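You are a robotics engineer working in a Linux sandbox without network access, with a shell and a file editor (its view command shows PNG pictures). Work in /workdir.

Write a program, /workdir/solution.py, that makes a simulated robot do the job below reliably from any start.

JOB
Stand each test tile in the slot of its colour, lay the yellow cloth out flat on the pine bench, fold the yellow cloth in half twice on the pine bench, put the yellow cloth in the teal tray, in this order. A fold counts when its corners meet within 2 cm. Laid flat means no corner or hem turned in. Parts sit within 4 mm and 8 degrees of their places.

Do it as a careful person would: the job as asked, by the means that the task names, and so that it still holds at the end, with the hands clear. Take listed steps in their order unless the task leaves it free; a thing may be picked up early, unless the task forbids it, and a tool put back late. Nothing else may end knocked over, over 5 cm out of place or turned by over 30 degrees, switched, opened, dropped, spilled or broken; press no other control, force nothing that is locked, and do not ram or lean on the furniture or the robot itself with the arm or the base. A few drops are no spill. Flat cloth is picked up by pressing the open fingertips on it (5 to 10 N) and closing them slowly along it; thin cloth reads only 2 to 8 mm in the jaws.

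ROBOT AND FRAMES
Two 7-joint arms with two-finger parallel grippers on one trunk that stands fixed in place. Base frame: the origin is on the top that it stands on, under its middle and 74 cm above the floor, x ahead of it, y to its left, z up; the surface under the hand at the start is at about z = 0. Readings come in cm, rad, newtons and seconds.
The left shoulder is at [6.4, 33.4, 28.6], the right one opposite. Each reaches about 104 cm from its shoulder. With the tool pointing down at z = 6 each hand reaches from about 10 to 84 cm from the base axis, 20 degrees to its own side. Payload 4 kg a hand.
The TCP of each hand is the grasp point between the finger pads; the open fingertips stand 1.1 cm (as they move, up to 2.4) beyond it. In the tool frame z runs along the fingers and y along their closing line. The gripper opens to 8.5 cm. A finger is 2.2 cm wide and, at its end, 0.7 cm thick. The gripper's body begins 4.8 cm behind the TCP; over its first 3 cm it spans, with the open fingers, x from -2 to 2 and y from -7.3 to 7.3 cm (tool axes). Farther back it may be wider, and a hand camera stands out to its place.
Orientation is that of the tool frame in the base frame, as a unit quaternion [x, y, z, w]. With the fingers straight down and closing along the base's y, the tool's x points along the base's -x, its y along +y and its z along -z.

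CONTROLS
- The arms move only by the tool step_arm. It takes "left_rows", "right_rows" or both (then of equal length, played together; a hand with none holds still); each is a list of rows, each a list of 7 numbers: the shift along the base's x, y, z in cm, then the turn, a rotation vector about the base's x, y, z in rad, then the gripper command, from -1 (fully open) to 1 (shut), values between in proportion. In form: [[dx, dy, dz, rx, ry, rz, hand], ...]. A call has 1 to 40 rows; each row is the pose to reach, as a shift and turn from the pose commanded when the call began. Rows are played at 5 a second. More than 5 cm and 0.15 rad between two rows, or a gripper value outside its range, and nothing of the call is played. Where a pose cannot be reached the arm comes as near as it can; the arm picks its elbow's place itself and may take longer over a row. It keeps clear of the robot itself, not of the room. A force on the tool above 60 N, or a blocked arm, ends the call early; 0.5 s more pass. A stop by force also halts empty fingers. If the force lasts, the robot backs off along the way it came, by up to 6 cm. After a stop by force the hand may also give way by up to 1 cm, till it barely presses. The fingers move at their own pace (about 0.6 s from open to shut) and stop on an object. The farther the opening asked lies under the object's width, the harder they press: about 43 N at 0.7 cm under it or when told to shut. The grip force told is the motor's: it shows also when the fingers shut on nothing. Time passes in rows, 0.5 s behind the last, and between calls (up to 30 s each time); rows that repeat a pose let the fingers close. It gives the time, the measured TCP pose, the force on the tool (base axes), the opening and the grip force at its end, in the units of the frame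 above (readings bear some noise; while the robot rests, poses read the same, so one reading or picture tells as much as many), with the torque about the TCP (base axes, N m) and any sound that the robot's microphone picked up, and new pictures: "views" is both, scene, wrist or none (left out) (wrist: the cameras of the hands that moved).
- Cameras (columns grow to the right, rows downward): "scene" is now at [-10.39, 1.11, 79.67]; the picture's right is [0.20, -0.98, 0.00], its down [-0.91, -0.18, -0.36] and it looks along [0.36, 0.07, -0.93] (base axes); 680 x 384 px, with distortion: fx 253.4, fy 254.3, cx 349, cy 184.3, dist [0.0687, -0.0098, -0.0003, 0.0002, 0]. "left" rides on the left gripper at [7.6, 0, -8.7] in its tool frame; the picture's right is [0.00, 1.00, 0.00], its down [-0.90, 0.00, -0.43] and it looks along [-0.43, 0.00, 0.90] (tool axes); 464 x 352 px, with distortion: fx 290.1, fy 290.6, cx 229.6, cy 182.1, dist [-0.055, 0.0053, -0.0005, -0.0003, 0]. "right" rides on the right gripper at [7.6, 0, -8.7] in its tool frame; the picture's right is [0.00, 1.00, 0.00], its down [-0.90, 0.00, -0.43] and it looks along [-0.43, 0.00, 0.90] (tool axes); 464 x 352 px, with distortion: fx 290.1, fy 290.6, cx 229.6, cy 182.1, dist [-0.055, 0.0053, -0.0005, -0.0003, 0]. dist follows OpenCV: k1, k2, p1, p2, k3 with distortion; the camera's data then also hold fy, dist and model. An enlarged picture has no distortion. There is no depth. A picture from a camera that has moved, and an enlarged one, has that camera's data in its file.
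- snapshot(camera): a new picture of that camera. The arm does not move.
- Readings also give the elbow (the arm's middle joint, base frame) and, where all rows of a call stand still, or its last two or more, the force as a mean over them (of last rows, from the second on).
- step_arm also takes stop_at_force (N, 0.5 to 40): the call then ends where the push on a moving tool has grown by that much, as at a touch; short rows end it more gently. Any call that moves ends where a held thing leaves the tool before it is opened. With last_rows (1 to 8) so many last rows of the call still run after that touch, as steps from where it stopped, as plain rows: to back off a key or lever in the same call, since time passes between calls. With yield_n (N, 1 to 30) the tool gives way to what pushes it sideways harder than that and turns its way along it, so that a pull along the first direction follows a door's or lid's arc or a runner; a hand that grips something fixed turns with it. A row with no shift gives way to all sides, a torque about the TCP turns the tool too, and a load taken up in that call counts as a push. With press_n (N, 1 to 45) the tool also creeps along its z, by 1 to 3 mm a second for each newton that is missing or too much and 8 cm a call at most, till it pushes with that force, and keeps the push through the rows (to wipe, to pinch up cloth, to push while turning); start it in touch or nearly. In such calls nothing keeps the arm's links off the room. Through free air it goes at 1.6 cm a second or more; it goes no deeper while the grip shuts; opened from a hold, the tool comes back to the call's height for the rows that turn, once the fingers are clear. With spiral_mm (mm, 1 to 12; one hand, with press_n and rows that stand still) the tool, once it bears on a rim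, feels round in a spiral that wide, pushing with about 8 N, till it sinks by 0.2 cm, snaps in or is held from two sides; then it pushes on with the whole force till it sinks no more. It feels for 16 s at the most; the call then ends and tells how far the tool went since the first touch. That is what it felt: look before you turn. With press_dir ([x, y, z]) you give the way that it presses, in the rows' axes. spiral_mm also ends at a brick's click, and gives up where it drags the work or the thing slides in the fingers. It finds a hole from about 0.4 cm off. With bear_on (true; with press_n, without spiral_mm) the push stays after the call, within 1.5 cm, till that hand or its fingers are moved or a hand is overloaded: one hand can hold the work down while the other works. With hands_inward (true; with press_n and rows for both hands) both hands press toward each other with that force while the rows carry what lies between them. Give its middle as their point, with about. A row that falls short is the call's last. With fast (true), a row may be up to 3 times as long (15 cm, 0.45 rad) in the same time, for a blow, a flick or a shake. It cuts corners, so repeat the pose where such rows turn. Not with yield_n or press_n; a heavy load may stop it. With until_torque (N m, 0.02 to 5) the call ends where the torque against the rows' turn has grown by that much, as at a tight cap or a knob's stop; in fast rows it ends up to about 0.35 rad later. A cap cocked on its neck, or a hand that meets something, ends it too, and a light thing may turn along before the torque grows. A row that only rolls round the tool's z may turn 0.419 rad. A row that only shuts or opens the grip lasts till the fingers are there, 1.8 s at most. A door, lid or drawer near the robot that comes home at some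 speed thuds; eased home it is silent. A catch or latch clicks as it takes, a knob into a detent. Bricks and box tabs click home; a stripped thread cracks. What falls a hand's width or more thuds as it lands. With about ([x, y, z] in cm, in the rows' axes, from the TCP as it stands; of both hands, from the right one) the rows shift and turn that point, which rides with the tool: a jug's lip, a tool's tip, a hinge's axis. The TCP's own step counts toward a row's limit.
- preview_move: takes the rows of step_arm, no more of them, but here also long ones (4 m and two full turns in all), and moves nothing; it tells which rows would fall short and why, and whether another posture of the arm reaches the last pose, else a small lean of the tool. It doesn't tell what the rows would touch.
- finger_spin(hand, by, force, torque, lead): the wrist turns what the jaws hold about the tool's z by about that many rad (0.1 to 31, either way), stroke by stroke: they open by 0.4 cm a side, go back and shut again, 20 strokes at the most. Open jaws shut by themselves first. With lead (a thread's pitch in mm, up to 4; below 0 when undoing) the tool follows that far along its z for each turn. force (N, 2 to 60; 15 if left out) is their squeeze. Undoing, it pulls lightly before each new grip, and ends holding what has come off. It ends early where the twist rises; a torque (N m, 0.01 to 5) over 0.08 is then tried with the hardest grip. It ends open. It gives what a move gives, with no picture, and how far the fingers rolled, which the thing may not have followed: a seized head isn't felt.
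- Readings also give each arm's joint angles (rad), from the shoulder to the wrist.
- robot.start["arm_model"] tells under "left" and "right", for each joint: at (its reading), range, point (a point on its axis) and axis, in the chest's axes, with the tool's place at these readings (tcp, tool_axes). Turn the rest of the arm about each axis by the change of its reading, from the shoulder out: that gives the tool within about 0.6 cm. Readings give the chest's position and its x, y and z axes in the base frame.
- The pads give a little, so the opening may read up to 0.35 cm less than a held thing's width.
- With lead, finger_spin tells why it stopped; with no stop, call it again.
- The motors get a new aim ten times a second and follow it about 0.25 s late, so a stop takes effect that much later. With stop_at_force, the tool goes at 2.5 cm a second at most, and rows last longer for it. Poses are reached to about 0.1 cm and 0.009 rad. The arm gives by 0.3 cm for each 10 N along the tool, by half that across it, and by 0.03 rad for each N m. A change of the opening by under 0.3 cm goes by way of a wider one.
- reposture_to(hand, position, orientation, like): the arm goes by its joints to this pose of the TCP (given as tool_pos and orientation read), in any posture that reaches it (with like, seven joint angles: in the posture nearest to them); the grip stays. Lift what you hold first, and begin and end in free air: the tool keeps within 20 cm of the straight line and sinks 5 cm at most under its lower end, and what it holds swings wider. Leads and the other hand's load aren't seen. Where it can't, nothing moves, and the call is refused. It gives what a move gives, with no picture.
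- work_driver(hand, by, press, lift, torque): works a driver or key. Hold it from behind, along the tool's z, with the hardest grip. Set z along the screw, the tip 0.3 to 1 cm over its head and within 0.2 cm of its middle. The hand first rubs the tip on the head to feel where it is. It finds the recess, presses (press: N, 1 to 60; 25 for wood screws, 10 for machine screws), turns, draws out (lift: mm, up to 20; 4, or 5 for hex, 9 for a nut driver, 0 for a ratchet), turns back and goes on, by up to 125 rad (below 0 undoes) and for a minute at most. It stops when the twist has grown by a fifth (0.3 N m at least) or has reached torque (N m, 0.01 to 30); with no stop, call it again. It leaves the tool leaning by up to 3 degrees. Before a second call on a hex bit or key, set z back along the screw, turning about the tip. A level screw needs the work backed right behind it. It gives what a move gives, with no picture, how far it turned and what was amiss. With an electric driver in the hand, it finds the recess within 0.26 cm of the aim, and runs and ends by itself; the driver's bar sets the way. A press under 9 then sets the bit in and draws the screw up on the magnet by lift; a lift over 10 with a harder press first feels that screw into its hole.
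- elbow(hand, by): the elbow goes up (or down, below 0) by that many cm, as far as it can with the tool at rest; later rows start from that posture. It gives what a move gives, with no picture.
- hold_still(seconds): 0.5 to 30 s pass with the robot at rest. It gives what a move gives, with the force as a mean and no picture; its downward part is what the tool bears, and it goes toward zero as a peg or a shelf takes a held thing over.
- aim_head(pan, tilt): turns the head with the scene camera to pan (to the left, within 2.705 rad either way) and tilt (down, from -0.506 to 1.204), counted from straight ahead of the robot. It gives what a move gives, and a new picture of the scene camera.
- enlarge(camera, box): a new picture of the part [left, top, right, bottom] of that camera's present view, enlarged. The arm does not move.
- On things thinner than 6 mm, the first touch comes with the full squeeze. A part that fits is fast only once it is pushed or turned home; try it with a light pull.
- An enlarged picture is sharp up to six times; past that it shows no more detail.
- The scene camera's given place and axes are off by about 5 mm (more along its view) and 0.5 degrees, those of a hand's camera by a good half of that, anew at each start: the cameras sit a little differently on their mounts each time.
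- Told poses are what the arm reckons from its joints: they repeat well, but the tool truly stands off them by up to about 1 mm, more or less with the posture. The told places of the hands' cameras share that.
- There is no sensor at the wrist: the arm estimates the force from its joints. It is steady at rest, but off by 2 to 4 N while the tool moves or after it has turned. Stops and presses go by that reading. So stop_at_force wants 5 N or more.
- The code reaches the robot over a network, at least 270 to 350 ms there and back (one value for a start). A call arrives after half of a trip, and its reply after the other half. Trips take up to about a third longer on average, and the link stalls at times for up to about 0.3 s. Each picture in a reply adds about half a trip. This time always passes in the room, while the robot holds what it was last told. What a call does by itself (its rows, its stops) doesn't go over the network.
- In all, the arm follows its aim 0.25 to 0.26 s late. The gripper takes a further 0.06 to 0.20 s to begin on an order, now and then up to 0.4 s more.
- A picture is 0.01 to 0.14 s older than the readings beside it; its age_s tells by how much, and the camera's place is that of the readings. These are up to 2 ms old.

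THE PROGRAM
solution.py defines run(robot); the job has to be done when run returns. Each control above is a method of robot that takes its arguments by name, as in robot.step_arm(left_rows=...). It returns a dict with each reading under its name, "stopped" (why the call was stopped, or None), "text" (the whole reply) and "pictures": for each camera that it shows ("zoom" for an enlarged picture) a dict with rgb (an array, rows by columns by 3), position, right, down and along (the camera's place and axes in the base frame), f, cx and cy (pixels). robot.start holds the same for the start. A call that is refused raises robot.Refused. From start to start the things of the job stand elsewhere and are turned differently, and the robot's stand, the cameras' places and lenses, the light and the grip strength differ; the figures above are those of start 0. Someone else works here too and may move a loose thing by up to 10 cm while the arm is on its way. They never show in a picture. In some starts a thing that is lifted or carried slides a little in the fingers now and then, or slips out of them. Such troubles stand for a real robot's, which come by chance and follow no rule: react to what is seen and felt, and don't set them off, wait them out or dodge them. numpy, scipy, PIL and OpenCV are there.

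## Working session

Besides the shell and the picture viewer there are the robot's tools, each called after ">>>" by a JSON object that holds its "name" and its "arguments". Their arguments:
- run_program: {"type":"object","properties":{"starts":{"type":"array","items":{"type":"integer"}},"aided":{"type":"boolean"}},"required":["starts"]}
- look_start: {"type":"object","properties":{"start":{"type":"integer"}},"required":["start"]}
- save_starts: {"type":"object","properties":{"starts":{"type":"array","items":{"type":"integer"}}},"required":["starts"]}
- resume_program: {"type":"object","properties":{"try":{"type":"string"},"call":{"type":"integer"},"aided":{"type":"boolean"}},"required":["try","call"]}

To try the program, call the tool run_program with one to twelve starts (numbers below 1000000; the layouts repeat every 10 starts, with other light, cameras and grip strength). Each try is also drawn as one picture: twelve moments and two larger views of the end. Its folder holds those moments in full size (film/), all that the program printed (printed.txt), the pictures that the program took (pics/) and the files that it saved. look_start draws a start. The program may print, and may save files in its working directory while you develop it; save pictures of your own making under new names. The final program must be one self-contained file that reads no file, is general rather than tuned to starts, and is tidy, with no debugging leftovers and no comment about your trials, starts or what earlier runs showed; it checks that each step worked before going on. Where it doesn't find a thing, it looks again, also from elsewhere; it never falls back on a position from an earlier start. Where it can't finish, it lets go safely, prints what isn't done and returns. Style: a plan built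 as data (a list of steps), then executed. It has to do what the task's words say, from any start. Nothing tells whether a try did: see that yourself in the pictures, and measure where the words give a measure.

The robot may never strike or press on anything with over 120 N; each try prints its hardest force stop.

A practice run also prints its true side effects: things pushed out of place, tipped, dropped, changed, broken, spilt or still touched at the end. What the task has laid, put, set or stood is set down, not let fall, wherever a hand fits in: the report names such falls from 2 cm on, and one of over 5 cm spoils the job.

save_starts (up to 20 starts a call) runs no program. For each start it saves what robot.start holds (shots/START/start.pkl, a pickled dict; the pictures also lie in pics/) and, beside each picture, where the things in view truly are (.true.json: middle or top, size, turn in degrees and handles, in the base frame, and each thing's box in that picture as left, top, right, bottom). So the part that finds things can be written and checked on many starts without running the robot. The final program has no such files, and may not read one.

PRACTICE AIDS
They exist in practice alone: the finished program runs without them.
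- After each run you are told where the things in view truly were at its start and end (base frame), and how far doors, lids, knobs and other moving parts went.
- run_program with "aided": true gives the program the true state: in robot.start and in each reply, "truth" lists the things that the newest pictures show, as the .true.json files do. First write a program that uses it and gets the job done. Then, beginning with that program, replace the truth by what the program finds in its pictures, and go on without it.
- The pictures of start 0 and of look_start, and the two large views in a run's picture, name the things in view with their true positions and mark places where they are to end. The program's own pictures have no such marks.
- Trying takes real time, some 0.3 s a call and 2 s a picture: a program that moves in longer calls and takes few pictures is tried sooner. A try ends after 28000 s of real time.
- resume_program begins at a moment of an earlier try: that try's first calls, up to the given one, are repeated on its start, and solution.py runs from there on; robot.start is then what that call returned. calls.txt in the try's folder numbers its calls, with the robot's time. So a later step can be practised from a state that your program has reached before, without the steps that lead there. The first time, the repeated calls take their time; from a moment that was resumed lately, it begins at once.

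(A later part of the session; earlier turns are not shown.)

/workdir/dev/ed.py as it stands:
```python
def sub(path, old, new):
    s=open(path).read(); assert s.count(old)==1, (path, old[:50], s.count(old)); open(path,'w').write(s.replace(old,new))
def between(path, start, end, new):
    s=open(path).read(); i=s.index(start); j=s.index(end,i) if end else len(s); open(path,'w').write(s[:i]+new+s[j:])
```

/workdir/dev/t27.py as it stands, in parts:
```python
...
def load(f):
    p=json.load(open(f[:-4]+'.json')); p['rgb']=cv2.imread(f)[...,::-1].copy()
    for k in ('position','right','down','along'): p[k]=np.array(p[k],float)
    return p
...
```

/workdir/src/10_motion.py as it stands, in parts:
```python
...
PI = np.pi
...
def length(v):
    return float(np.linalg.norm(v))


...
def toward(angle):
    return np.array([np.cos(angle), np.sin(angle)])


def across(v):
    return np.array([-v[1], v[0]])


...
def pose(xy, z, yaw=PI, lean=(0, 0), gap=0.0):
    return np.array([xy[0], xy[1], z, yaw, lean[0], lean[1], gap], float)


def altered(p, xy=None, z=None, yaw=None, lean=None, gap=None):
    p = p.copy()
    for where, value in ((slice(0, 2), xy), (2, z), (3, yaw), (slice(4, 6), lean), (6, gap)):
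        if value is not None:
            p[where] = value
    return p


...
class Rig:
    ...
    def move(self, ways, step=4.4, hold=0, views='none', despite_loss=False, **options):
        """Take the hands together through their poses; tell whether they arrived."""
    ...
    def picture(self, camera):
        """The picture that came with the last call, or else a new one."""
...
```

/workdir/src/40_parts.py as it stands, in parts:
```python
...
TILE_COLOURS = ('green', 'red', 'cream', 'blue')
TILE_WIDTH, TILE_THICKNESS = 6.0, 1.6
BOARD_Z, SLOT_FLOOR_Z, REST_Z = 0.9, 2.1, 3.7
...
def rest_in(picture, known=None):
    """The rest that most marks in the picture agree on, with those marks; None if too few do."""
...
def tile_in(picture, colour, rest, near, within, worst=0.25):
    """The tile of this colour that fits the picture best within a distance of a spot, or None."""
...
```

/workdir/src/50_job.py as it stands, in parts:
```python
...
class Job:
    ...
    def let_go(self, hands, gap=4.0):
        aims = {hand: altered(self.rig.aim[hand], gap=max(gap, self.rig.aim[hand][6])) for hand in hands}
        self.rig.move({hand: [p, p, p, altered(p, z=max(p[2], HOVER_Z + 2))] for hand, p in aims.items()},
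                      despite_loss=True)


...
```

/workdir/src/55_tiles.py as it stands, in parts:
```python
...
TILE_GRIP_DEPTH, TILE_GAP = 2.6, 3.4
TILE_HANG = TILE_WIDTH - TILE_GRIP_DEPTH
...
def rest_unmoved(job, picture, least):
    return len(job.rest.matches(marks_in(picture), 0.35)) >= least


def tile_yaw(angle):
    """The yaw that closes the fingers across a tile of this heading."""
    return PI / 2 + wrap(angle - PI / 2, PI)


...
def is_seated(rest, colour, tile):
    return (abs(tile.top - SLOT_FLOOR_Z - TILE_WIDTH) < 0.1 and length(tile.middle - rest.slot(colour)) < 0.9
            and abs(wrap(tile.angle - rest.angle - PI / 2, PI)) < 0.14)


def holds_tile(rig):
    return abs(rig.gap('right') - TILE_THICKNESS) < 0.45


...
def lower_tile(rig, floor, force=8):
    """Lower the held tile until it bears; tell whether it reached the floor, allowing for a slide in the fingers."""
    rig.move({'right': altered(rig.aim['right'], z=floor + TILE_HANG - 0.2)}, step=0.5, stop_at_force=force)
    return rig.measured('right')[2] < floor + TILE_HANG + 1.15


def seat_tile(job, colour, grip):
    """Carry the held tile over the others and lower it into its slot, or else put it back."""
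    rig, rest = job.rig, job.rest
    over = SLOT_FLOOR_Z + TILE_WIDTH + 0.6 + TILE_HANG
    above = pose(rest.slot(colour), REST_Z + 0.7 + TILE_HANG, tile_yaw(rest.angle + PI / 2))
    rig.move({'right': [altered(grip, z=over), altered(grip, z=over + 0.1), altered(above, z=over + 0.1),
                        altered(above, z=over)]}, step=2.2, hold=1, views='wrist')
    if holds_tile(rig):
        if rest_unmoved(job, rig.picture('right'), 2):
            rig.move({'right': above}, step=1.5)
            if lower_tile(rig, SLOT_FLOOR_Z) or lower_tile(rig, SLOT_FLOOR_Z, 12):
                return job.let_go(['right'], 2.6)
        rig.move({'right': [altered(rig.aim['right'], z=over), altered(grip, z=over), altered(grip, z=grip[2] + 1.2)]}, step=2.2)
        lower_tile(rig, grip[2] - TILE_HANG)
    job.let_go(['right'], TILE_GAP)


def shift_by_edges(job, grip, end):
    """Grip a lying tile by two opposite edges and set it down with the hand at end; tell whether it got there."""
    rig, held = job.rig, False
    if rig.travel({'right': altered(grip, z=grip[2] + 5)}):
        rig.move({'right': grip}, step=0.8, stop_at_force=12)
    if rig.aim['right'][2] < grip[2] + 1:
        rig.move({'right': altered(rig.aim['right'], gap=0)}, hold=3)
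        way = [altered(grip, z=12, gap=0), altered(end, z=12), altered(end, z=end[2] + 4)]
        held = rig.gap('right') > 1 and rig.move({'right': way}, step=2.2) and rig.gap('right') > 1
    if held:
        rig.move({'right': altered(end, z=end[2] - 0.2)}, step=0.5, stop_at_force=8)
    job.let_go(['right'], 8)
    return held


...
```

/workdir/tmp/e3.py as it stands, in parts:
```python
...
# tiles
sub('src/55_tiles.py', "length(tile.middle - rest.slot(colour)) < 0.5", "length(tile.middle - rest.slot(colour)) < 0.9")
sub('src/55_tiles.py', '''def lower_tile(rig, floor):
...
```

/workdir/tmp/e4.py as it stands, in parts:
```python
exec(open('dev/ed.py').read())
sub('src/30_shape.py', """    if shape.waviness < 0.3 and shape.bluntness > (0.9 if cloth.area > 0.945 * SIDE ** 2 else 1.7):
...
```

```bash
cd /workdir; cat src/40_parts.py; grep -v "preview" runs/047_start105/log.txt | grep -v "^#.*\(look\|let_go\)" | cut -c1-180 | sed -n 5,130p
```

```text
# ---------------------------------------------------------------- the rest and the tiles

TILE_COLOURS = ('green', 'red', 'cream', 'blue')
TILE_WIDTH, TILE_THICKNESS = 6.0, 1.6
BOARD_Z, SLOT_FLOOR_Z, REST_Z = 0.9, 2.1, 3.7
TILES_SPREAD, BENCH_EDGE_X = 17.0, 57.5
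MARKS_APART, SLOT_PITCH, REST_SIZE = 8.25, 4.6, np.array([19.6, 9.6])


def marks_in(picture):
    """The patches that have the size of a slot's colour mark, as (colour, pixel, place)."""
    marks, clear = [], unobstructed(picture)
    for colour in TILE_COLOURS:
        for pixels in blobs(picture, colour, 12):
            points = on_plane(picture, pixels, REST_Z).astype(np.float32)
            narrow, wide = sorted(cv2.minAreaRect(points)[1])
            blur = 2.5 * length(picture['position'] - np.r_[points[0], REST_Z]) / picture['f']
            if 1.0 - blur < narrow < 1.6 and 2.05 - blur < wide < 2.7 and clear[pixels[:, 1], pixels[:, 0]].all():
                marks.append((colour, project(picture, np.r_[points.mean(0), REST_Z]), points.mean(0)))
    return marks


class Rest:
    """The slotted rest: its middle, the heading of its row of slots and their colours in order."""

    def __init__(self, middle, angle, order):
        self.middle, self.angle, self.order = np.asarray(middle, float), angle, order

    def slot(self, colour):
        return self.middle + toward(self.angle) * SLOT_PITCH * (self.order.index(colour) - 1.5)

    def mark(self, colour, side):
        return self.slot(colour) + across(toward(self.angle)) * side * MARKS_APART / 2

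    def footprint(self, margin):
        axis = toward(self.angle)
        signs = np.array(list(itertools.product((1, -1), repeat=2)))
        return self.middle + (signs * (REST_SIZE / 2 + margin)) @ np.array([axis, across(axis)])

    def covers(self, spot, margin):
        axis = toward(self.angle)
        return (np.abs([(spot - self.middle) @ axis, (spot - self.middle) @ across(axis)]) < REST_SIZE / 2 + margin).all()

    def ground(self, spot):
        """The height of what a tile at this spot most likely bears on."""
        return REST_Z if self.covers(spot, 0) else BOARD_Z

    def matches(self, marks, within):
        return [(colour, side, pixel, place) for colour, pixel, place in marks for side in (1, -1)
                if length(place - self.mark(colour, side)) < within]

    def fitted(self, matches):
        def errors(v):
            rest = Rest(v[:2], v[2], self.order)
            return np.concatenate([rest.mark(colour, side) - place for colour, side, _, place in matches])

        v = least_squares(errors, np.r_[self.middle, self.angle], loss='soft_l1', f_scale=0.05).x
        return Rest(v[:2], v[2], self.order)


def rests_through(picture, marks, order):
    """The rests that pairs of marks allow: of one slot or, on the camera's side, of two slots."""
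    for (colour, _, a), (other, _, b) in itertools.permutations(marks, 2):
        if colour == other and abs(length(b - a) - MARKS_APART) < 0.7:
            angle = heading(across(b - a))
            for colours in [order] if order else itertools.permutations(TILE_COLOURS):
                yield Rest((a + b) / 2 - toward(angle) * SLOT_PITCH * (colours.index(colour) - 1.5), angle, colours)
        elif order and abs(length(b - a) - SLOT_PITCH * (order.index(other) - order.index(colour))) < 0.7 and colour != other:
            row = unit(b - a)
            side = across(row) * np.sign(across(row) @ (picture['position'][:2] - a))
            yield Rest(a - side * MARKS_APART / 2 - row * SLOT_PITCH * (order.index(colour) - 1.5), heading(row), order)


def rest_in(picture, known=None):
    """The rest that most marks in the picture agree on, with those marks; None if too few do."""
    marks, order = marks_in(picture), known and known.order
    rests = [known] * (known is not None) + list(rests_through(picture, marks, order))
    rest, matches = max(((rest, rest.matches(marks, 0.8)) for rest in rests), key=lambda found: len(found[1]), default=(None, []))
    enough = len(matches) >= 3 if known else len({match[0] for match in matches}) == 4
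    return (rest.fitted(matches), matches) if enough else None


def camera_error(views, rest):
    """How the camera sits off its told place, from views (picture, matched marks) of one rest."""
    def errors(v):
        found = Rest(v[6:8], v[8], rest.order)
        misses = [project(corrected(picture, v[:6]), [np.r_[found.mark(colour, side), REST_Z] for colour, side, _, _ in matches])
                  - [match[2] for match in matches] for picture, matches in views]
        return np.r_[np.concatenate(misses).ravel() / 0.6, v[:3] / 0.25, v[3:6] / 0.004]

    fit = least_squares(errors, np.r_[np.zeros(6), rest.middle, rest.angle], loss='soft_l1', x_scale='jac')
    return fit.x[:6] if np.median(np.abs(fit.fun[:-6])) < 1.5 and length(fit.x[:3]) < 1.2 else None


class Tile:
    """A tile as a box: the middle and heading of its top face, that face's height and its depth."""

    def __init__(self, middle, angle, top):
        self.middle, self.angle, self.top, self.misfit = np.asarray(middle, float), angle, top, 0.0
        self.standing = top > TILE_WIDTH - 0.5
        self.depth, self.height = (TILE_THICKNESS, TILE_WIDTH) if self.standing else (TILE_WIDTH, TILE_THICKNESS)

    def points(self, shares, z):
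        axis = toward(self.angle)
        xy = self.middle + (np.asarray(shares) * [TILE_WIDTH / 2, self.depth / 2]) @ np.array([axis, across(axis)])
        return np.c_[xy, np.full(len(xy), z)]

    def silhouette(self, picture):
        square = [(1, 1), (1, -1), (-1, -1), (-1, 1)]
        box = np.vstack([self.points(square, z) for z in (self.top, self.top - self.height)])
        pixels = project(picture, box)
        return pixels[cv2.convexHull(pixels.astype(np.float32), returnPoints=False)[:, 0]]


def fit_tile(picture, pixels, top, ground, marks, sides_show):
    """The box whose top face lies within a patch that lies within its silhouette, and the misfit."""
    mask = np.zeros(picture['rgb'].shape[:2], np.uint8)
    mask[pixels[:, 1], pixels[:, 0]] = 1
    edge = max(cv2.findContours(mask, cv2.RETR_EXTERNAL, cv2.CHAIN_APPROX_NONE)[0], key=len)[:, 0]
    cv2.drawContours(mask, [edge], 0, 1, -1)
    outside = cv2.distanceTransform(np.uint8((mask == 0) & unobstructed(picture)), cv2.DIST_L2, 5)
    for mark in marks:
        clear = np.linalg.norm(on_plane(picture, edge, REST_Z) - mark, axis=1) > 1.6
        edge = edge[clear] if clear.sum() > 20 else edge
    edge = edge[np.linspace(0, len(edge) - 1, 60).astype(int)].astype(float)
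    run = np.linspace(-1, 1, 9)
    rim = np.array([(a, b) for a in run for b in run if max(abs(a), abs(b)) == 1])

    def errors(v):
        tile = Tile(v[:2], v[2], top)
        face, hull = project(picture, tile.points(rim, top)), tile.silhouette(picture)
        sides = np.roll(hull, -1, 0) - hull
        normals = np.c_[sides[:, 1], -sides[:, 0]] / (np.linalg.norm(sides, axis=1)[:, None] + 1e-9)
        beyond = ((edge[:, None] - hull) * normals).sum(2).max(1) + 1
        foot = project(picture, tile.points(rim[::3], max(top - tile.height, ground)))
        bare = [map_coordinates(outside, points.T[::-1], order=1, mode='nearest') for points in (face, foot)]
        return np.r_[bare[0], 0.5 * sides_show * bare[1], np.maximum(beyond, 0)]

    points = on_plane(picture, pixels, top)
    guesses = [np.r_[spot, angle] for angle in np.arange(12) * PI / 12
               for spot in (points.mean(0), on_plane(picture, pixels.mean(0), top * 0.7))]
    guesses.sort(key=lambda v: np.abs(errors(v)).sum())
    fits = [least_squares(errors, v, loss='soft_l1', x_scale=[1, 1, 0.3], max_nfev=25) for v in guesses[:3]]
    fit = min(fits, key=lambda fit: fit.cost)
    scale = length(picture['position'] - np.r_[fit.x[:2], top]) / picture['f']
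    return Tile(fit.x[:2], fit.x[2], top), float(np.sqrt(np.mean(fit.fun ** 2)) * scale)


def tile_in(picture, colour, rest, near, within, worst=0.25):
    """The tile of this colour that fits the picture best within a distance of a spot, or None."""
    marks, clear, found = [rest.mark(colour, side) for side in (1, -1)], unobstructed(picture), []
    for pixels in blobs(picture, colour, 60)[:8]:
        points = on_plane(picture, pixels, REST_Z + 1).astype(np.float32)
        spot = points.mean(0)
        if (4.5 < max(cv2.minAreaRect(points)[1]) < 17 and clear[pixels[:, 1], pixels[:, 0]].mean() > 0.7
                and length(spot - near) < within and rest.middle[0] - TILES_SPREAD < spot[0] < BENCH_EDGE_X + 2):
            if rest.covers(spot, 0):
                tops = [SLOT_FLOOR_Z + TILE_WIDTH, REST_Z + TILE_WIDTH, REST_Z + TILE_THICKNESS]
            else:
                tops = [BOARD_Z + TILE_WIDTH, TILE_WIDTH, BOARD_Z + TILE_THICKNESS, TILE_THICKNESS]
            for rank, top in enumerate(tops):
                tile, misfit = fit_tile(picture, pixels, top, REST_Z * rest.covers(spot, 0), marks, colour != 'cream')
                tile.misfit = misfit + (0.1 if rest.covers(spot, 0) else 0.025) * min(rank, 1)
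                found.append(tile)
                if misfit < 0.05:
                    break
    return min((tile for tile in found if tile.misfit < worst), key=lambda tile: tile.misfit, default=None)


   > rest_in (([42.86, -63.47], 149.5, 8), [[42.7, -63.4, 2.3], 60.0]) (0.0s)
   > rest_in (([42.88, -63.47], 149.5, 8), [[42.7, -63.4, 2.3], 60.0]) (0.1s)
   > tile_in ('green', ([33.81, -73.37], 59.6, 6.9), [[33.7, -73.3, 3.9], 60.0, 0]) (0.1s)
#6 21.9 place_tile/pick_tile r[33.83, -73.32, 11.81, 1.05, -0.0, -0.0] g8.51 F3  
   > tile_in ('green', ([33.77, -73.45], 59.2, 6.9), [[33.7, -73.3, 3.9], 60.0, 0]) (0.1s)
#7 24.0 place_tile/pick_tile r[33.78, -73.5, 7.94, 1.03, -0.0, -0.0] g3.44 F3  
#8 26.1 place_tile/pick_tile r[33.76, -73.45, 4.32, 1.03, 0.01, 0.01] g3.44 F2  
      moved green test tile [33.7, -73.3, 3.9] -> [33.8, -73.3, 3.9] 59.0 1
#9 27.4 place_tile/pick_tile r[33.74, -73.44, 4.37, 1.03, 0.0, -0.0] g1.59 F4  
      moved green test tile [33.8, -73.3, 3.9] -> [48.9, -66.7, 11.6] 60.0 1
#10 31.2 place_tile/seat_tile r[48.89, -66.95, 12.03, 1.04, -0.0, -0.0] g1.59 F1  
   > rest_unmoved True (0.0s)
      moved green test tile [48.9, -66.7, 11.6] -> [48.9, -66.7, 7.3] 60.0 1
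#11 32.9 place_tile/seat_tile r[48.79, -66.96, 7.8, 1.04, -0.0, 0.0] g1.59 F1  
      moved green test tile [48.9, -66.7, 7.3] -> [48.8, -66.8, 6.5] 60.0 0
#12 34.7 seat_tile/lower_tile r[48.78, -67.05, 6.99, 1.04, -0.0, 0.01] g1.59 F1  STOP stopped in row 5 (right hand): the force on the tool changed by as much as was asked; the comm
      POST right [-0.7, 0.8, -0.0, 1.4, 0.0, 0.9, -1.4] [28.0, -52.0, 59.0]
#13 36.3 seat_tile/lower_tile r[48.76, -67.06, 6.97, 1.04, -0.01, 0.0] g1.59 F1  STOP stopped in row 3 (right hand): the force on the tool changed by as much as was asked; the comm
      POST right [-0.7, 0.8, -0.0, 1.4, 0.0, 0.9, -1.4] [28.0, -52.0, 59.0]
      moved green test tile [48.8, -66.8, 6.5] -> [33.9, -73.2, 5.0] 59.0 1
#14 40.0 place_tile/seat_tile r[33.81, -73.38, 5.44, 1.03, 0.01, -0.0] g1.59 F-1  
      moved green test tile [33.9, -73.2, 5.0] -> [33.9, -73.2, 3.9] 60.0 1
#15 41.5 seat_tile/lower_tile r[33.84, -73.37, 4.33, 1.04, 0.0, -0.0] g1.59 F4  
      moved green test tile [33.9, -73.2, 3.9] -> [33.9, -73.2, 3.9] 60.0 0
   > rest_in (([42.92, -63.5], 149.4, 8), [[42.7, -63.4, 2.3], 60.0]) (0.1s)
   > tile_in ('green', ([34.1, -73.09], 60.0, 6.9), [[33.9, -73.2, 3.9], 60.0, 0]) (0.4s)
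#18 49.5 place_tile/pick_tile r[34.08, -73.13, 11.9, 1.05, 0.0, 0.01] g8.47 F-1  
   > tile_in ('green', ([33.97, -73.36], 59.2, 6.9), [[33.9, -73.2, 3.9], 60.0, 0]) (0.1s)
#19 51.6 place_tile/pick_tile r[33.99, -73.32, 7.9, 1.03, -0.0, -0.0] g3.44 F-1  
#20 53.6 place_tile/pick_tile r[34.0, -73.38, 4.32, 1.03, -0.0, -0.0] g3.44 F-0  
#21 54.9 place_tile/pick_tile r[33.94, -73.36, 4.3, 1.03, 0.0, 0.01] g1.59 F-1  
      moved green test tile [34.0, -73.2, 3.9] -> [48.9, -66.8, 11.7] 60.0 0
#22 58.7 place_tile/seat_tile r[48.85, -67.04, 12.07, 1.04, -0.0, -0.01] g1.59 F-2  
   > rest_unmoved True (0.1s)
      moved green test tile [48.9, -66.8, 11.7] -> [48.9, -66.8, 7.4] 60.0 0
#23 60.4 place_tile/seat_tile r[48.83, -67.01, 7.78, 1.04, 0.0, 0.0] g1.59 F0  
      moved green test tile [48.9, -66.8, 7.4] -> [48.8, -66.8, 6.5] 60.0 0
#24 62.1 seat_tile/lower_tile r[48.78, -67.06, 6.92, 1.04, 0.0, -0.0] g1.59 F-2  STOP stopped in row 4 (right hand): the force on the tool changed by as much as was asked; the comm
      POST right [-0.7, 0.8, -0.0, 1.4, 0.0, 0.9, -1.4] [28.0, -52.0, 59.0]
#25 63.7 seat_tile/lower_tile r[48.79, -67.06, 6.91, 1.04, 0.0, 0.0] g1.59 F0  STOP stopped in row 3 (right hand): the force on the tool changed by as much as was asked; the comman
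      POST right [-0.7, 0.8, -0.0, 1.4, 0.0, 0.9, -1.4] [28.0, -52.0, 59.0]
      moved green test tile [48.9, -66.8, 6.5] -> [34.1, -73.1, 5.0] 59.0 0
#26 67.3 place_tile/seat_tile r[34.02, -73.29, 5.39, 1.03, -0.0, 0.0] g1.59 F-1  
      moved green test tile [34.1, -73.1, 5.0] -> [34.1, -73.1, 3.9] 59.0 0
#27 68.8 seat_tile/lower_tile r[34.05, -73.3, 4.29, 1.03, -0.0, 0.0] g1.59 F4  
   > rest_in (([42.93, -63.49], 149.5, 8), [[42.7, -63.4, 2.3], 60.0]) (0.1s)
   > tile_in ('green', ([34.32, -73.08], 59.2, 6.9), [[34.1, -73.1, 3.9], 59.0, 0]) (0.4s)
#30 76.4 place_tile/pick_tile r[34.26, -73.14, 11.9, 1.04, -0.0, 0.0] g8.51 F0  
   > tile_in ('green', ([34.22, -73.28], 58.7, 6.9), [[34.1, -73.1, 3.9], 59.0, 0]) (0.1s)
#31 78.5 place_tile/pick_tile r[34.25, -73.27, 7.85, 1.02, 0.0, -0.0] g3.44 F1  
#32 80.2 place_tile/pick_tile r[34.17, -73.24, 4.35, 1.02, 0.0, -0.0] g3.44 F0  
      moved green test tile [34.1, -73.1, 3.9] -> [34.3, -73.2, 3.9] 59.0 1
#33 81.5 place_tile/pick_tile r[34.32, -73.28, 4.3, 1.02, 0.0, 0.01] g1.59 F2  
      moved green test tile [34.3, -73.2, 3.9] -> [48.8, -66.9, 11.7] 60.0 0
#34 85.3 place_tile/seat_tile r[48.87, -66.98, 12.07, 1.04, -0.0, 0.0] g1.59 F-0  
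   > rest_unmoved True (0.1s)
      moved green test tile [48.8, -66.9, 11.7] -> [48.8, -67.0, 7.4] 60.0 1
#35 87.1 place_tile/seat_tile r[48.83, -67.0, 7.83, 1.04, -0.0, -0.0] g1.59 F-1  
      moved green test tile [48.8, -67.0, 7.4] -> [48.8, -66.9, 5.1] 60.0 0
#36 89.2 seat_tile/lower_tile r[48.83, -67.01, 5.5, 1.04, -0.0, 0.0] g1.59 F3  
   > rest_in (([43.0, -63.5], 149.6, 7), [[42.8, -63.5, 2.3], 60.0]) (0.1s)
   > tile_in ('green', ([48.96, -67.04], 58.6, 8.1), [[48.8, -66.9, 5.1], 60.0, 0]) (0.3s)
   > rest_in (([43.0, -63.5], 149.6, 7), [[42.8, -63.5, 2.3], 60.0]) (0.1s)
   > tile_in ('red', ([43.54, -78.88], 59.9, 6.9), [[43.4, -78.9, 3.9], 60.0, 0]) (0.4s)
#39 97.7 place_tile/pick_tile r[43.43, -78.9, 11.83, 1.05, 0.0, -0.0] g8.51 F-0  
   > tile_in ('red', ([43.41, -79.15], 58.8, 6.9), [[43.4, -78.9, 3.9], 60.0, 0]) (0.1s)
#40 99.9 place_tile/pick_tile r[43.49, -79.12, 7.9, 1.03, -0.0, -0.0] g3.44 F-1  
#41 101.7 place_tile/pick_tile r[43.39, -79.12, 4.3, 1.03, -0.0, -0.0] g3.44 F-0  
#42 103.0 place_tile/pick_tile r[43.43, -79.2, 4.35, 1.02, 0.01, -0.0] g1.59 F0  
      moved red test tile [43.5, -79.0, 3.9] -> [45.0, -64.5, 11.7] 60.0 0
#43 106.6 place_tile/seat_tile r[44.98, -64.65, 12.11, 1.04, 0.0, 0.0] g1.59 F-1  
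   > rest_unmoved True (0.0s)
      moved red test tile [45.0, -64.5, 11.7] -> [45.0, -64.5, 7.3] 60.0 0
#44 108.3 place_tile/seat_tile r[44.98, -64.7, 7.72, 1.05, -0.0, -0.0] g1.59 F-2  
      moved red test tile [45.0, -64.5, 7.3] -> [45.0, -64.5, 6.6] 60.0 0
#45 109.9 seat_tile/lower_tile r[44.97, -64.7, 7.04, 1.05, -0.0, -0.0] g1.59 F1  STOP stopped in row 4 (right hand): the force on the tool changed by as much as was asked; the comm
      POST right [-0.7, 0.7, -0.0, 1.6, 0.0, 0.8, -1.4] [26.0, -51.0, 61.0]
#46 111.6 seat_tile/lower_tile r[44.95, -64.72, 7.02, 1.05, -0.0, -0.0] g1.59 F0  STOP stopped in row 3 (right hand): the force on the tool changed by as much as was asked; the com
      POST right [-0.7, 0.7, -0.0, 1.6, 0.0, 0.8, -1.4] [26.0, -51.0, 61.0]
      moved red test tile [45.0, -64.5, 6.6] -> [43.5, -78.9, 5.0] 59.0 0
#47 115.0 place_tile/seat_tile r[43.42, -79.1, 5.45, 1.03, -0.01, 0.01] g1.59 F-1  
      moved red test tile [43.5, -78.9, 5.0] -> [43.5, -78.9, 3.9] 59.0 0
#48 116.5 seat_tile/lower_tile r[43.46, -79.12, 4.32, 1.03, -0.0, 0.0] g1.59 F2  
   > rest_in (([43.01, -63.52], 149.6, 7), [[42.8, -63.5, 2.3], 60.0]) (0.0s)
   > tile_in ('red', ([43.67, -78.93], 59.1, 6.9), [[43.6, -78.9, 3.9], 59.0, 0]) (0.3s)
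#51 124.4 place_tile/pick_tile r[43.67, -78.96, 11.91, 1.04, -0.0, 0.0] g8.47 F-1  
   > tile_in ('red', ([43.54, -79.17], 58.8, 6.9), [[43.6, -78.9, 3.9], 59.0, 0]) (0.1s)
#52 126.6 place_tile/pick_tile r[43.63, -79.13, 7.9, 1.02, 0.0, -0.0] g3.40 F1  
#53 128.5 place_tile/pick_tile r[43.55, -79.16, 4.3, 1.02, 0.0, -0.0] g3.40 F0  
      moved red test tile [43.6, -78.9, 3.9] -> [43.6, -79.0, 3.9] 59.0 1
#54 129.7 place_tile/pick_tile r[43.51, -79.13, 4.36, 1.03, -0.0, 0.0] g1.59 F-0  
      moved red test tile [43.6, -79.0, 3.9] -> [45.0, -64.5, 11.6] 60.0 1
#55 133.4 place_tile/seat_tile r[44.99, -64.7, 12.04, 1.04, 0.0, 0.0] g1.59 F-1  
   > rest_unmoved True (0.0s)
      moved red test tile [45.0, -64.5, 11.6] -> [45.0, -64.6, 7.3] 60.0 1
#56 135.1 place_tile/seat_tile r[45.01, -64.74, 7.79, 1.04, 0.0, 0.0] g1.59 F-1  
      moved red test tile [45.0, -64.6, 7.3] -> [44.9, -64.6, 6.4] 60.0 1
#57 136.8 seat_tile/lower_tile r[44.92, -64.75, 6.85, 1.04, 0.0, 0.0] g1.59 F-1  STOP stopped in row 4 (right hand): the force on the tool changed by as much as was asked; the comm
      POST right [-0.7, 0.7, -0.0, 1.6, 0.0, 0.8, -1.4] [26.0, -50.0, 61.0]
      moved red test tile [44.9, -64.6, 6.4] -> [45.0, -64.6, 5.1] 60.0 1
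#58 138.5 seat_tile/lower_tile r[44.94, -64.74, 5.54, 1.04, -0.0, -0.0] g1.59 F4  
      moved red test tile [45.0, -64.6, 5.1] -> [44.9, -64.6, 5.1] 60.0 0
   > rest_in (([43.05, -63.49], 149.6, 6), [[42.8, -63.5, 2.3], 60.0]) (0.1s)
   > tile_in ('red', ([45.13, -64.58], 60.3, 8.1), [[44.9, -64.6, 5.1], 60.0, 0]) (0.1s)
   > rest_in (([43.05, -63.49], 149.6, 6), [[42.8, -63.5, 2.3], 60.0]) (0.0s)
   > tile_in ('cream', ([29.05, -70.45], 59.4, 6.9), [[28.9, -70.4, 3.9], 60.0, 0]) (0.2s)
#61 146.3 place_tile/pick_tile r[28.97, -70.46, 11.84, 1.03, 0.01, -0.0] g8.47 F-0  
   > tile_in ('cream', ([29.0, -70.58], 59.6, 6.9), [[28.9, -70.4, 3.9], 60.0, 0]) (0.1s)
#62 148.4 place_tile/pick_tile r[29.05, -70.54, 7.88, 1.05, -0.0, 0.01] g3.40 F1  
#63 150.1 place_tile/pick_tile r[28.99, -70.61, 4.3, 1.04, -0.0, -0.0] g3.40 F1  
      moved cream test tile [28.9, -70.4, 3.9] -> [29.0, -70.5, 3.9] 60.0 1
#64 151.3 place_tile/pick_tile r[28.98, -70.58, 4.29, 1.04, 0.0, -0.0] g1.59 F0  
      moved cream test tile [29.0, -70.5, 3.9] -> [41.1, -62.3, 11.7] 60.0 1
#65 155.0 place_tile/seat_tile r[41.1, -62.36, 12.09, 1.04, 0.0, 0.0] g1.59 F-1  
   > rest_unmoved True (0.0s)
      moved cream test tile [41.1, -62.3, 11.7] -> [41.0, -62.2, 7.4] 60.0 1
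#66 156.6 place_tile/seat_tile r[41.09, -62.34, 7.79, 1.04, 0.0, 0.0] g1.59 F-0  
      moved cream test tile [41.0, -62.2, 7.4] -> [41.0, -62.2, 6.4] 60.0 1
#67 158.3 seat_tile/lower_tile r[41.05, -62.33, 6.83, 1.04, 0.0, 0.0] g1.59 F-2  STOP stopped in row 4 (right hand): the force on the tool changed by as much as was asked; the comm
      POST right [-0.7, 0.6, 0.1, 1.8, -0.0, 0.8, -1.4] [25.0, -48.0, 63.0]
      moved cream test tile [41.0, -62.2, 6.4] -> [41.0, -62.3, 5.1] 60.0 0
#68 160.0 seat_tile/lower_tile r[41.04, -62.36, 5.49, 1.04, 0.0, 0.0] g1.59 F3  
   > rest_in (([43.05, -63.48], 149.6, 5), [[42.9, -63.5, 2.3], 60.0]) (0.0s)
   > rest_unmoved True (0.0s)
   > tile_in ('cream', ([41.29, -62.16], 59.6, 8.1), [[41.0, -62.2, 5.1], 60.0, 0]) (0.1s)
   > rest_in (([43.05, -63.48], 149.6, 5), [[42.9, -63.5, 2.3], 60.0]) (0.0s)
```

```bash
cd /workdir; grep -v "preview\|shorts\|POST" runs/047_start98/log.txt | awk '/^#27 /{f=1} f' | cut -c1-200; grep -h "lower_tile" runs/047_*/log.txt runs/045_*/log.txt | awk '{print $6, ($0 ~ /STOP/)}' | tr -d , | sort -n | uniq -c | awk '{printf "%s×%s%s ", $1,$2,($3?"!":"")}'; ls runs/047_start98/pics | tail -12
```

```text
#27 66.6 place_tile/pick_tile r[29.77, -89.87, 4.34, 1.55, -0.01, -0.0] g1.60 F2  
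      moved cream test tile [29.8, -89.9, 3.9] -> [36.3, -77.0, 11.7] 88.0 0
#28 70.3 place_tile/seat_tile r[36.34, -76.98, 12.09, 1.54, 0.0, -0.0] g1.60 F1  
   > rest_unmoved True (0.0s)
      moved cream test tile [36.3, -77.0, 11.7] -> [36.3, -77.1, 7.3] 88.0 0
#29 72.0 place_tile/seat_tile r[36.31, -77.01, 7.74, 1.54, 0.0, -0.0] g1.60 F0  
      moved cream test tile [36.3, -77.1, 7.3] -> [36.2, -77.1, 5.1] 88.0 0
#30 73.8 seat_tile/lower_tile r[36.24, -77.01, 5.55, 1.54, 0.0, -0.0] g1.60 F1  
#31 76.3 seat_tile/let_go r[36.22, -76.94, 9.75, 1.54, 0.0, -0.0] g2.60 F-2  
#32 78.8 survey_tile/look r[37.08, -78.3, 25.24, 1.54, 0.01, 0.3] g8.51 F-1 [[25.1, -27.3, 1.4], [36.5, -29.5, 0.9], [19.9, -35.1, 0.1], [12.4, -24.5, 0.1]] 
   > rest_in (([38.56, -77.05], -1.5, 5), [[38.5, -77.1, 2.3], 88.0]) (0.1s)
   > rest_unmoved True (0.0s)
   > tile_in ('cream', ([36.26, -76.77], 88.5, 8.1), [[36.2, -77.1, 5.1], 88.0, 0]) (0.1s)
   > rest_in (([38.56, -77.05], -1.5, 5), [[38.5, -77.1, 2.3], 88.0]) (0.1s)
   > rest_unmoved True (0.0s)
   > tile_in ('blue', ([41.03, -90.18], 87.7, 6.9), [[40.9, -90.1, 3.9], 88.0, 0]) (0.4s)
#33 81.9 place_tile/pick_tile r[41.12, -90.18, 11.84, 1.54, 0.0, 0.0] g8.51 F-1  
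   > tile_in ('blue', ([40.97, -90.18], 88.5, 6.9), [[40.9, -90.1, 3.9], 88.0, 0]) (0.4s)
#34 84.3 place_tile/pick_tile r[40.97, -90.13, 7.92, 1.54, 0.0, 0.0] g3.44 F-2  
#35 86.2 place_tile/pick_tile r[40.97, -90.19, 4.28, 1.54, 0.0, 0.0] g3.44 F-0  
#36 87.4 place_tile/pick_tile r[40.98, -90.2, 4.32, 1.55, 0.0, 0.0] g1.60 F-0  
      moved curing rest [38.5, -77.1, 2.3] -> [38.4, -76.7, 2.3] 87.0 0
      moved red test tile [40.8, -77.1, 5.1] -> [40.7, -76.8, 5.1] 87.0 0
      moved cream test tile [36.2, -77.1, 5.1] -> [36.1, -76.7, 5.9] 87.0 17
      moved blue test tile [40.9, -90.1, 3.9] -> [31.6, -76.8, 10.9] 88.0 1
#37 91.3 place_tile/seat_tile r[31.63, -76.85, 12.06, 1.54, -0.0, 0.0] g1.60 F-1  
   > rest_unmoved True (0.1s)
      moved blue test tile [31.6, -76.8, 10.9] -> [31.7, -76.8, 6.7] 88.0 1
#38 93.0 place_tile/seat_tile r[31.72, -76.91, 7.81, 1.54, 0.0, 0.0] g1.60 F-2  
#39 94.4 seat_tile/lower_tile r[31.74, -76.9, 7.81, 1.54, 0.0, 0.0] g1.60 F1  STOP stopped in row 3 (right hand): the force on the tool changed by as much as was asked; the commanded pose now lies on 
#40 95.9 seat_tile/lower_tile r[31.74, -76.87, 7.8, 1.54, 0.0, 0.0] g1.60 F0  STOP stopped in row 3 (right hand): the force on the tool changed by as much as was asked; the commanded pose now lies on 
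      moved curing rest [38.4, -76.8, 2.3] -> [38.6, -76.9, 2.3] 88.0 0
      moved green test tile [45.3, -77.1, 5.1] -> [45.5, -77.1, 5.1] 87.0 0
      moved red test tile [40.7, -76.8, 5.1] -> [40.9, -76.9, 5.1] 88.0 0
      moved cream test tile [36.1, -76.8, 5.8] -> [36.3, -76.9, 5.9] 89.0 17
      moved blue test tile [31.7, -76.8, 6.7] -> [40.9, -90.1, 4.4] 88.0 0
#41 99.3 place_tile/seat_tile r[40.95, -90.22, 5.51, 1.54, -0.0, -0.0] g1.60 F0  
      moved blue test tile [40.9, -90.1, 4.4] -> [40.9, -90.2, 3.9] 89.0 0
#42 101.0 seat_tile/lower_tile r[40.96, -90.25, 5.02, 1.55, 0.0, -0.01] g1.60 F-0  STOP stopped in row 3 (right hand): the force on the tool changed by as much as was asked; the commanded pose now lie
#43 103.0 seat_tile/let_go r[40.96, -90.17, 9.95, 1.55, -0.0, -0.01] g3.44 F-2  
#44 105.9 survey_tile/look r[37.1, -78.25, 25.18, 1.54, 0.01, 0.3] g8.51 F0 [[25.1, -27.3, 1.4], [36.5, -29.5, 0.9], [19.9, -35.1, 0.1], [12.4, -24.5, 0.1]] 
   > rest_in (([38.67, -76.87], -2.3, 5), [[38.6, -76.9, 2.3], 88.0]) (0.0s)
   > rest_unmoved True (0.0s)
   > tile_in ('blue', ([40.96, -90.18], 87.4, 6.9), [[40.9, -90.2, 3.9], 89.0, 0]) (0.3s)
#45 108.7 place_tile/pick_tile r[40.91, -90.2, 11.9, 1.53, -0.0, -0.0] g8.51 F0  
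   > tile_in ('blue', ([40.99, -90.21], 88.4, 6.9), [[40.9, -90.2, 3.9], 89.0, 0]) (0.4s)
#46 111.2 place_tile/pick_tile r[41.05, -90.15, 7.84, 1.54, -0.0, -0.0] g3.44 F-0  
#47 112.8 place_tile/pick_tile r[40.99, -90.27, 4.37, 1.54, 0.0, 0.0] g3.44 F-1  
#48 114.0 place_tile/pick_tile r[41.0, -90.21, 4.39, 1.54, 0.0, 0.0] g1.60 F1  
      moved cream test tile [36.3, -76.9, 5.9] -> [36.3, -76.4, 5.8] 88.0 15
      moved blue test tile [41.0, -90.1, 3.9] -> [31.6, -76.7, 11.5] 88.0 1
#49 117.9 place_tile/seat_tile r[31.63, -76.82, 12.02, 1.54, 0.0, -0.0] g1.60 F-2  
   > rest_unmoved True (0.0s)
      moved blue test tile [31.6, -76.7, 11.5] -> [31.7, -76.8, 7.2] 88.0 1
#50 119.6 place_tile/seat_tile r[31.72, -76.89, 7.73, 1.54, 0.0, -0.0] g1.60 F0  
      moved blue test tile [31.7, -76.8, 7.2] -> [31.7, -76.7, 6.4] 88.0 1
#51 121.2 seat_tile/lower_tile r[31.75, -76.83, 6.91, 1.54, 0.0, -0.0] g1.60 F-5  STOP stopped in row 4 (right hand): the force on the tool changed by as much as was asked; the commanded pose now lies
      moved blue test tile [31.7, -76.7, 6.4] -> [31.7, -76.8, 5.1] 88.0 0
#52 122.8 seat_tile/lower_tile r[31.75, -76.86, 5.6, 1.54, 0.0, -0.0] g1.60 F4  
#53 125.1 seat_tile/let_go r[31.72, -76.85, 9.89, 1.54, 0.0, 0.0] g2.60 F1  
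#54 127.5 survey_tile/look r[37.1, -78.25, 25.09, 1.54, 0.0, 0.3] g8.51 F0 [[25.1, -27.3, 1.4], [36.5, -29.5, 0.9], [19.9, -35.1, 0.1], [12.4, -24.5, 0.1]] 
   > rest_in (([38.67, -76.9], -2.1, 4), [[38.6, -76.9, 2.3], 88.0]) (0.0s)
   > rest_unmoved True (0.0s)
   > tile_in ('blue', ([31.77, -76.74], 87.2, 8.1), [[31.7, -76.8, 5.1], 88.0, 0]) (0.1s)
#55 129.5 withdraw/let_go l[42.99, 11.99, 21.95, 1.02, -0.0, 0.01] g4.00 F-2 r[37.09, -78.25, 25.08, 1.54, 0.0, 0.3] g8.51 F0  
#56 130.9 withdraw/part l[43.01, 19.99, 21.98, 1.02, -0.0, 0.01] g4.00 F-3  
#57 132.1 withdraw/part r[37.09, -86.19, 25.01, 1.54, 0.01, 0.3] g8.51 F1  
1×4.29 1×4.31 1×4.32 2×4.33 1×4.36 1×4.83! 1×4.85! 1×5.02! 1×5.18! 1×5.36! 1×5.4 1×5.41 1×5.44 3×5.46 1×5.47 3×5.48 1×5.48! 5×5.49 8×5.5 2×5.5! 8×5.51 7×5.52 4×5.52! 7×5.53 6×5.54 2×5.54! 6×5.55 1×5.55! 5×5.56 6×5.57 2×5.57! 1×5.58 2×5.58! 4×5.59! 1×5.6 1×5.6! 1×5.62 1×5.64 1×5.65! 1×5.91! 1×5.92! 2×6.01! 1×6.07! 1×6.13! 1×6.83! 1×6.85! 2×6.91! 1×6.92! 1×6.93! 1×6.94! 1×6.97! 1×6.99! 1×7.02! 2×7.04! 1×7.36! 1×7.8! 1×7.81! 046_right.json
046_right.png
051_right.json
051_right.png
060_right.json
060_right.png
062_right.json
062_right.png
067_right.json
067_right.png
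073_right.json
073_right.png
```

```bash
cd /workdir; cat > tmp/e5.py <<'E'
exec(open('dev/ed.py').read())
s = open('src/55_tiles.py').read()
a, b = s.index('def seat_tile'), s.index('def shift_by_edges')
s = s[:a] + '''def seat_tile(job, colour, grip):
    """Carry the held tile in line with its slot and lower it in, feeling along the slot; or else put it back."""
    rig, slot, row = job.rig, job.rest.slot(colour), toward(job.rest.angle)
    over = SLOT_FLOOR_Z + TILE_WIDTH + 1.2 + TILE_HANG
    above = pose(slot, REST_Z + 0.8 + TILE_HANG, tile_yaw(job.rest.angle + PI / 2))
    way = [altered(grip, z=over), altered(above, xy=grip[:2] + row * (row @ (slot - grip[:2])), z=over), altered(above, z=over)]
    rig.move({'right': [way[0], altered(way[0], z=over + 0.1), *way[1:]]}, step=2.2, hold=1, views='wrist')
    if holds_tile(rig):
        for shift in (0, 0.2, -0.2) if rest_unmoved(job, rig.picture('right'), 2) else ():
            rig.move({'right': altered(above, xy=slot + shift * across(row))}, step=1.5)
            if holds_tile(rig) and (lower_tile(rig, SLOT_FLOOR_Z) or lower_tile(rig, SLOT_FLOOR_Z, 12)):
                return job.let_go(['right'], 2.6)
        rig.move({'right': [*way[::-1], altered(grip, z=grip[2] + 1.4)]}, step=2.2)
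        lower_tile(rig, grip[2] - TILE_HANG)
    job.let_go(['right'], TILE_GAP)


''' + s[b:]
open('src/55_tiles.py', 'w').write(s)
E
grep -c "feeling along" src/55_tiles.py || python3 tmp/e5.py; sed -n '/def seat_tile/,/^def shift/p' src/55_tiles.py; cat dev/t27.py | head -30; cat src/20_vision.py | sed -n 1,75p
```

```text
0
def seat_tile(job, colour, grip):
    """Carry the held tile in line with its slot and lower it in, feeling along the slot; or else put it back."""
    rig, slot, row = job.rig, job.rest.slot(colour), toward(job.rest.angle)
    over = SLOT_FLOOR_Z + TILE_WIDTH + 1.2 + TILE_HANG
    above = pose(slot, REST_Z + 0.8 + TILE_HANG, tile_yaw(job.rest.angle + PI / 2))
    way = [altered(grip, z=over), altered(above, xy=grip[:2] + row * (row @ (slot - grip[:2])), z=over), altered(above, z=over)]
    rig.move({'right': [way[0], altered(way[0], z=over + 0.1), *way[1:]]}, step=2.2, hold=1, views='wrist')
    if holds_tile(rig):
        for shift in (0, 0.2, -0.2) if rest_unmoved(job, rig.picture('right'), 2) else ():
            rig.move({'right': altered(above, xy=slot + shift * across(row))}, step=1.5)
            if holds_tile(rig) and (lower_tile(rig, SLOT_FLOOR_Z) or lower_tile(rig, SLOT_FLOOR_Z, 12)):
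                return job.let_go(['right'], 2.6)
        rig.move({'right': [*way[::-1], altered(grip, z=grip[2] + 1.4)]}, step=2.2)
        lower_tile(rig, grip[2] - TILE_HANG)
    job.let_go(['right'], TILE_GAP)


def shift_by_edges(job, grip, end):
import sys,json,cv2,numpy as np,glob
src=''.join(open(f).read() for f in sorted(glob.glob('src/*.py'))); exec(src)
def load(f):
    p=json.load(open(f[:-4]+'.json')); p['rgb']=cv2.imread(f)[...,::-1].copy()
    for k in ('position','right','down','along'): p[k]=np.array(p[k],float)
    return p
if __name__=='__main__':
    ims=[]
    for f in sys.argv[1:]:
        p=load(f); m=coloured(p,'cream'); im=p['rgb'][...,::-1].copy(); o=im.copy(); o[m]=(255,0,255); ims.append(np.vstack([im,o]))
    cv2.imwrite('tmp/m.png',np.hstack(ims))
# ---------------------------------------------------------------- vision

def axes_of(picture):
    return np.array([picture['right'], picture['down'], picture['along']], float)


def distortion(picture, x, y):
    k1, k2, p1, p2, k3 = picture.get('dist', [0] * 5)
    r2 = x * x + y * y
    radial = r2 * (k1 + r2 * (k2 + r2 * k3))
    return (x * radial + 2 * p1 * x * y + p2 * (r2 + 2 * x * x),
            y * radial + p1 * (r2 + 2 * y * y) + 2 * p2 * x * y)


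def project(picture, points):
    local = (np.asarray(points, float) - picture['position']) @ axes_of(picture).T
    x, y = (np.clip(local[..., i] / np.maximum(local[..., 2], 0.1), -2, 2) for i in (0, 1))
    dx, dy = distortion(picture, x, y)
    return np.stack([picture['cx'] + picture['f'] * (x + dx),
                     picture['cy'] + picture.get('fy', picture['f']) * (y + dy)], -1)


def on_plane(picture, pixels, z):
    """Where the rays through these pixels meet the height z."""
    pixels = np.asarray(pixels, float)
    x = u = (pixels[..., 0] - picture['cx']) / picture['f']
    y = v = (pixels[..., 1] - picture['cy']) / picture.get('fy', picture['f'])
    for _ in range(6):
        dx, dy = distortion(picture, x, y)
        x, y = u - dx, v - dy
    rays = np.stack([x, y, np.ones_like(x)], -1) @ axes_of(picture)
    origin = np.asarray(picture['position'], float)
    return origin[:2] + rays[..., :2] * ((z - origin[2]) / np.minimum(rays[..., 2:], -0.05))


def corrected(picture, error):
    """The picture with its camera shifted and turned by error, given in the camera's own axes."""
    axes = axes_of(picture)
    right, down, along = Rotation.from_rotvec(error[3:]).as_matrix() @ axes
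    return dict(picture, position=picture['position'] + error[:3] @ axes, right=right, down=down, along=along)


def tints(picture):
    """Per pixel: redness, yellowness and lightness as logarithms, relative to the bench's wood."""
    level = np.log(cv2.GaussianBlur(picture['rgb'].astype(np.float32), (0, 0), 0.7) + 4)
    tint = np.dstack([level[..., 0] - level[..., 1], level[..., 1] - level[..., 2], level[..., 1]])
    woody = (tint[..., 0] > 0.22) & (tint[..., 0] < 0.7) & (np.abs(tint[..., 1] - 1.45 * tint[..., 0]) < 0.3)
    return tint - (np.median(tint[woody], 0) if woody.mean() > 0.03 else np.float32([0.35, 0.5, 4.5]))


def is_yellow(red, yellow, light):
    """Full yellow, or the inner part of a patch that a sheen makes paler."""
    strength = np.where((yellow > -0.03) & (red > -0.36), yellow - 1.45 * red, 0)
    return ((strength > 0.33) & (yellow > 0.08)) | (cv2.erode(strength, disc(2)) > 0.2)


COLOURS = {
    'yellow': is_yellow,
    'teal': lambda red, yellow, light: (red < -0.5) & (yellow > -0.57) & (yellow < -0.28),
    'blue': lambda red, yellow, light: (red < -0.38) & (yellow < -0.55),
    'green': lambda red, yellow, light: (red < -0.48) & (yellow > -0.25),
    'red': lambda red, yellow, light: (red > 0.15) & (yellow - red < -0.55),
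    'cream': lambda red, yellow, light: (red < -0.19) & (red > -0.45) & (yellow > -0.6) & (yellow < -0.2)
    & (light > 0.3) & (light > cv2.dilate(cv2.blur(light, (3, 3)), disc(5)) - 0.2),
}


def coloured(picture, colour):
    if 'tints' not in picture:
        picture['tints'] = tints(picture)
    return COLOURS[colour](*np.moveaxis(picture['tints'], 2, 0))


def unobstructed(picture):
    """The part of a hand's picture that neither its frame nor the fingers cut."""
```

View /workdir/runs/047_start98/pics/073_right.png

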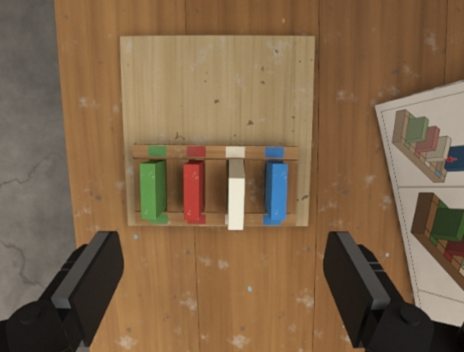

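```bash
cd /workdir; cat > dev/t33.py <<'E'
exec(open('dev/t27.py').read().split("if __name__")[0])
for d in sorted(glob.glob('runs/047_start*')):
    fs=sorted(glob.glob(d+'/pics/*_right.png')); rest=None
    for f in fs[1:4]:
        r=rest_in(load(f),rest); rest=r[0] if r else rest
    p=load(fs[-1]); r=rest_in(p,rest); out=[]
    for c in TILE_COLOURS:
        t=tile_in(p,c,r[0],r[0].middle,32,.25)
        out.append('%s %s'%(c[0],t and '%d top%.1f off%.2f mis%.2f'%(is_seated(r[0],c,t),t.top,length(t.middle-r[0].slot(c)),t.misfit)))
    print(d[-3:],len(r[1]),' | '.join(out))
E
timeout 100 python3 dev/t33.py
```

```text
100 4 g 1 top8.1 off0.09 mis0.05 | r 1 top8.1 off0.17 mis0.05 | c 1 top8.1 off0.16 mis0.03 | b 1 top8.1 off0.11 mis0.05
101 4 g 1 top8.1 off0.15 mis0.08 | r 1 top8.1 off0.11 mis0.05 | c 1 top8.1 off0.20 mis0.04 | b 1 top8.1 off0.07 mis0.05
102 4 g 1 top8.1 off0.14 mis0.07 | r 1 top8.1 off0.04 mis0.06 | c 1 top8.1 off0.20 mis0.05 | b 1 top8.1 off0.09 mis0.05
103 4 g 1 top8.1 off0.13 mis0.07 | r 1 top8.1 off0.05 mis0.05 | c 1 top8.1 off0.12 mis0.05 | b 1 top8.1 off0.10 mis0.05
104 4 g 1 top8.1 off0.06 mis0.06 | r 1 top8.1 off0.14 mis0.05 | c 1 top8.1 off0.27 mis0.04 | b 1 top8.1 off0.15 mis0.05
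105 4 g 1 top8.1 off0.03 mis0.06 | r 1 top8.1 off0.14 mis0.05 | c 1 top8.1 off0.31 mis0.04 | b 1 top8.1 off0.05 mis0.04
106 4 g 1 top8.1 off0.15 mis0.07 | r 1 top8.1 off0.12 mis0.05 | c 1 top8.1 off0.07 mis0.05 | b 1 top8.1 off0.04 mis0.05
107 4 g 1 top8.1 off0.18 mis0.08 | r 1 top8.1 off0.06 mis0.06 | c 1 top8.1 off0.11 mis0.05 | b 1 top8.1 off0.09 mis0.06
t96 4 g 1 top8.1 off0.07 mis0.06 | r 1 top8.1 off0.15 mis0.05 | c 1 top8.1 off0.20 mis0.04 | b 1 top8.1 off0.03 mis0.05
t97 4 g 1 top8.1 off0.18 mis0.06 | r 1 top8.1 off0.18 mis0.10 | c 1 top8.1 off0.22 mis0.04 | b 1 top8.1 off0.14 mis0.06
t98 4 g 1 top8.1 off0.07 mis0.06 | r 1 top8.1 off0.08 mis0.06 | c 0 top8.1 off1.20 mis0.13 | b 1 top8.1 off0.10 mis0.04
t99 3 g 1 top8.1 off0.02 mis0.06 | r 1 top8.1 off0.14 mis0.05 | c 1 top8.1 off0.22 mis0.04 | b 1 top8.1 off0.06 mis0.04
```

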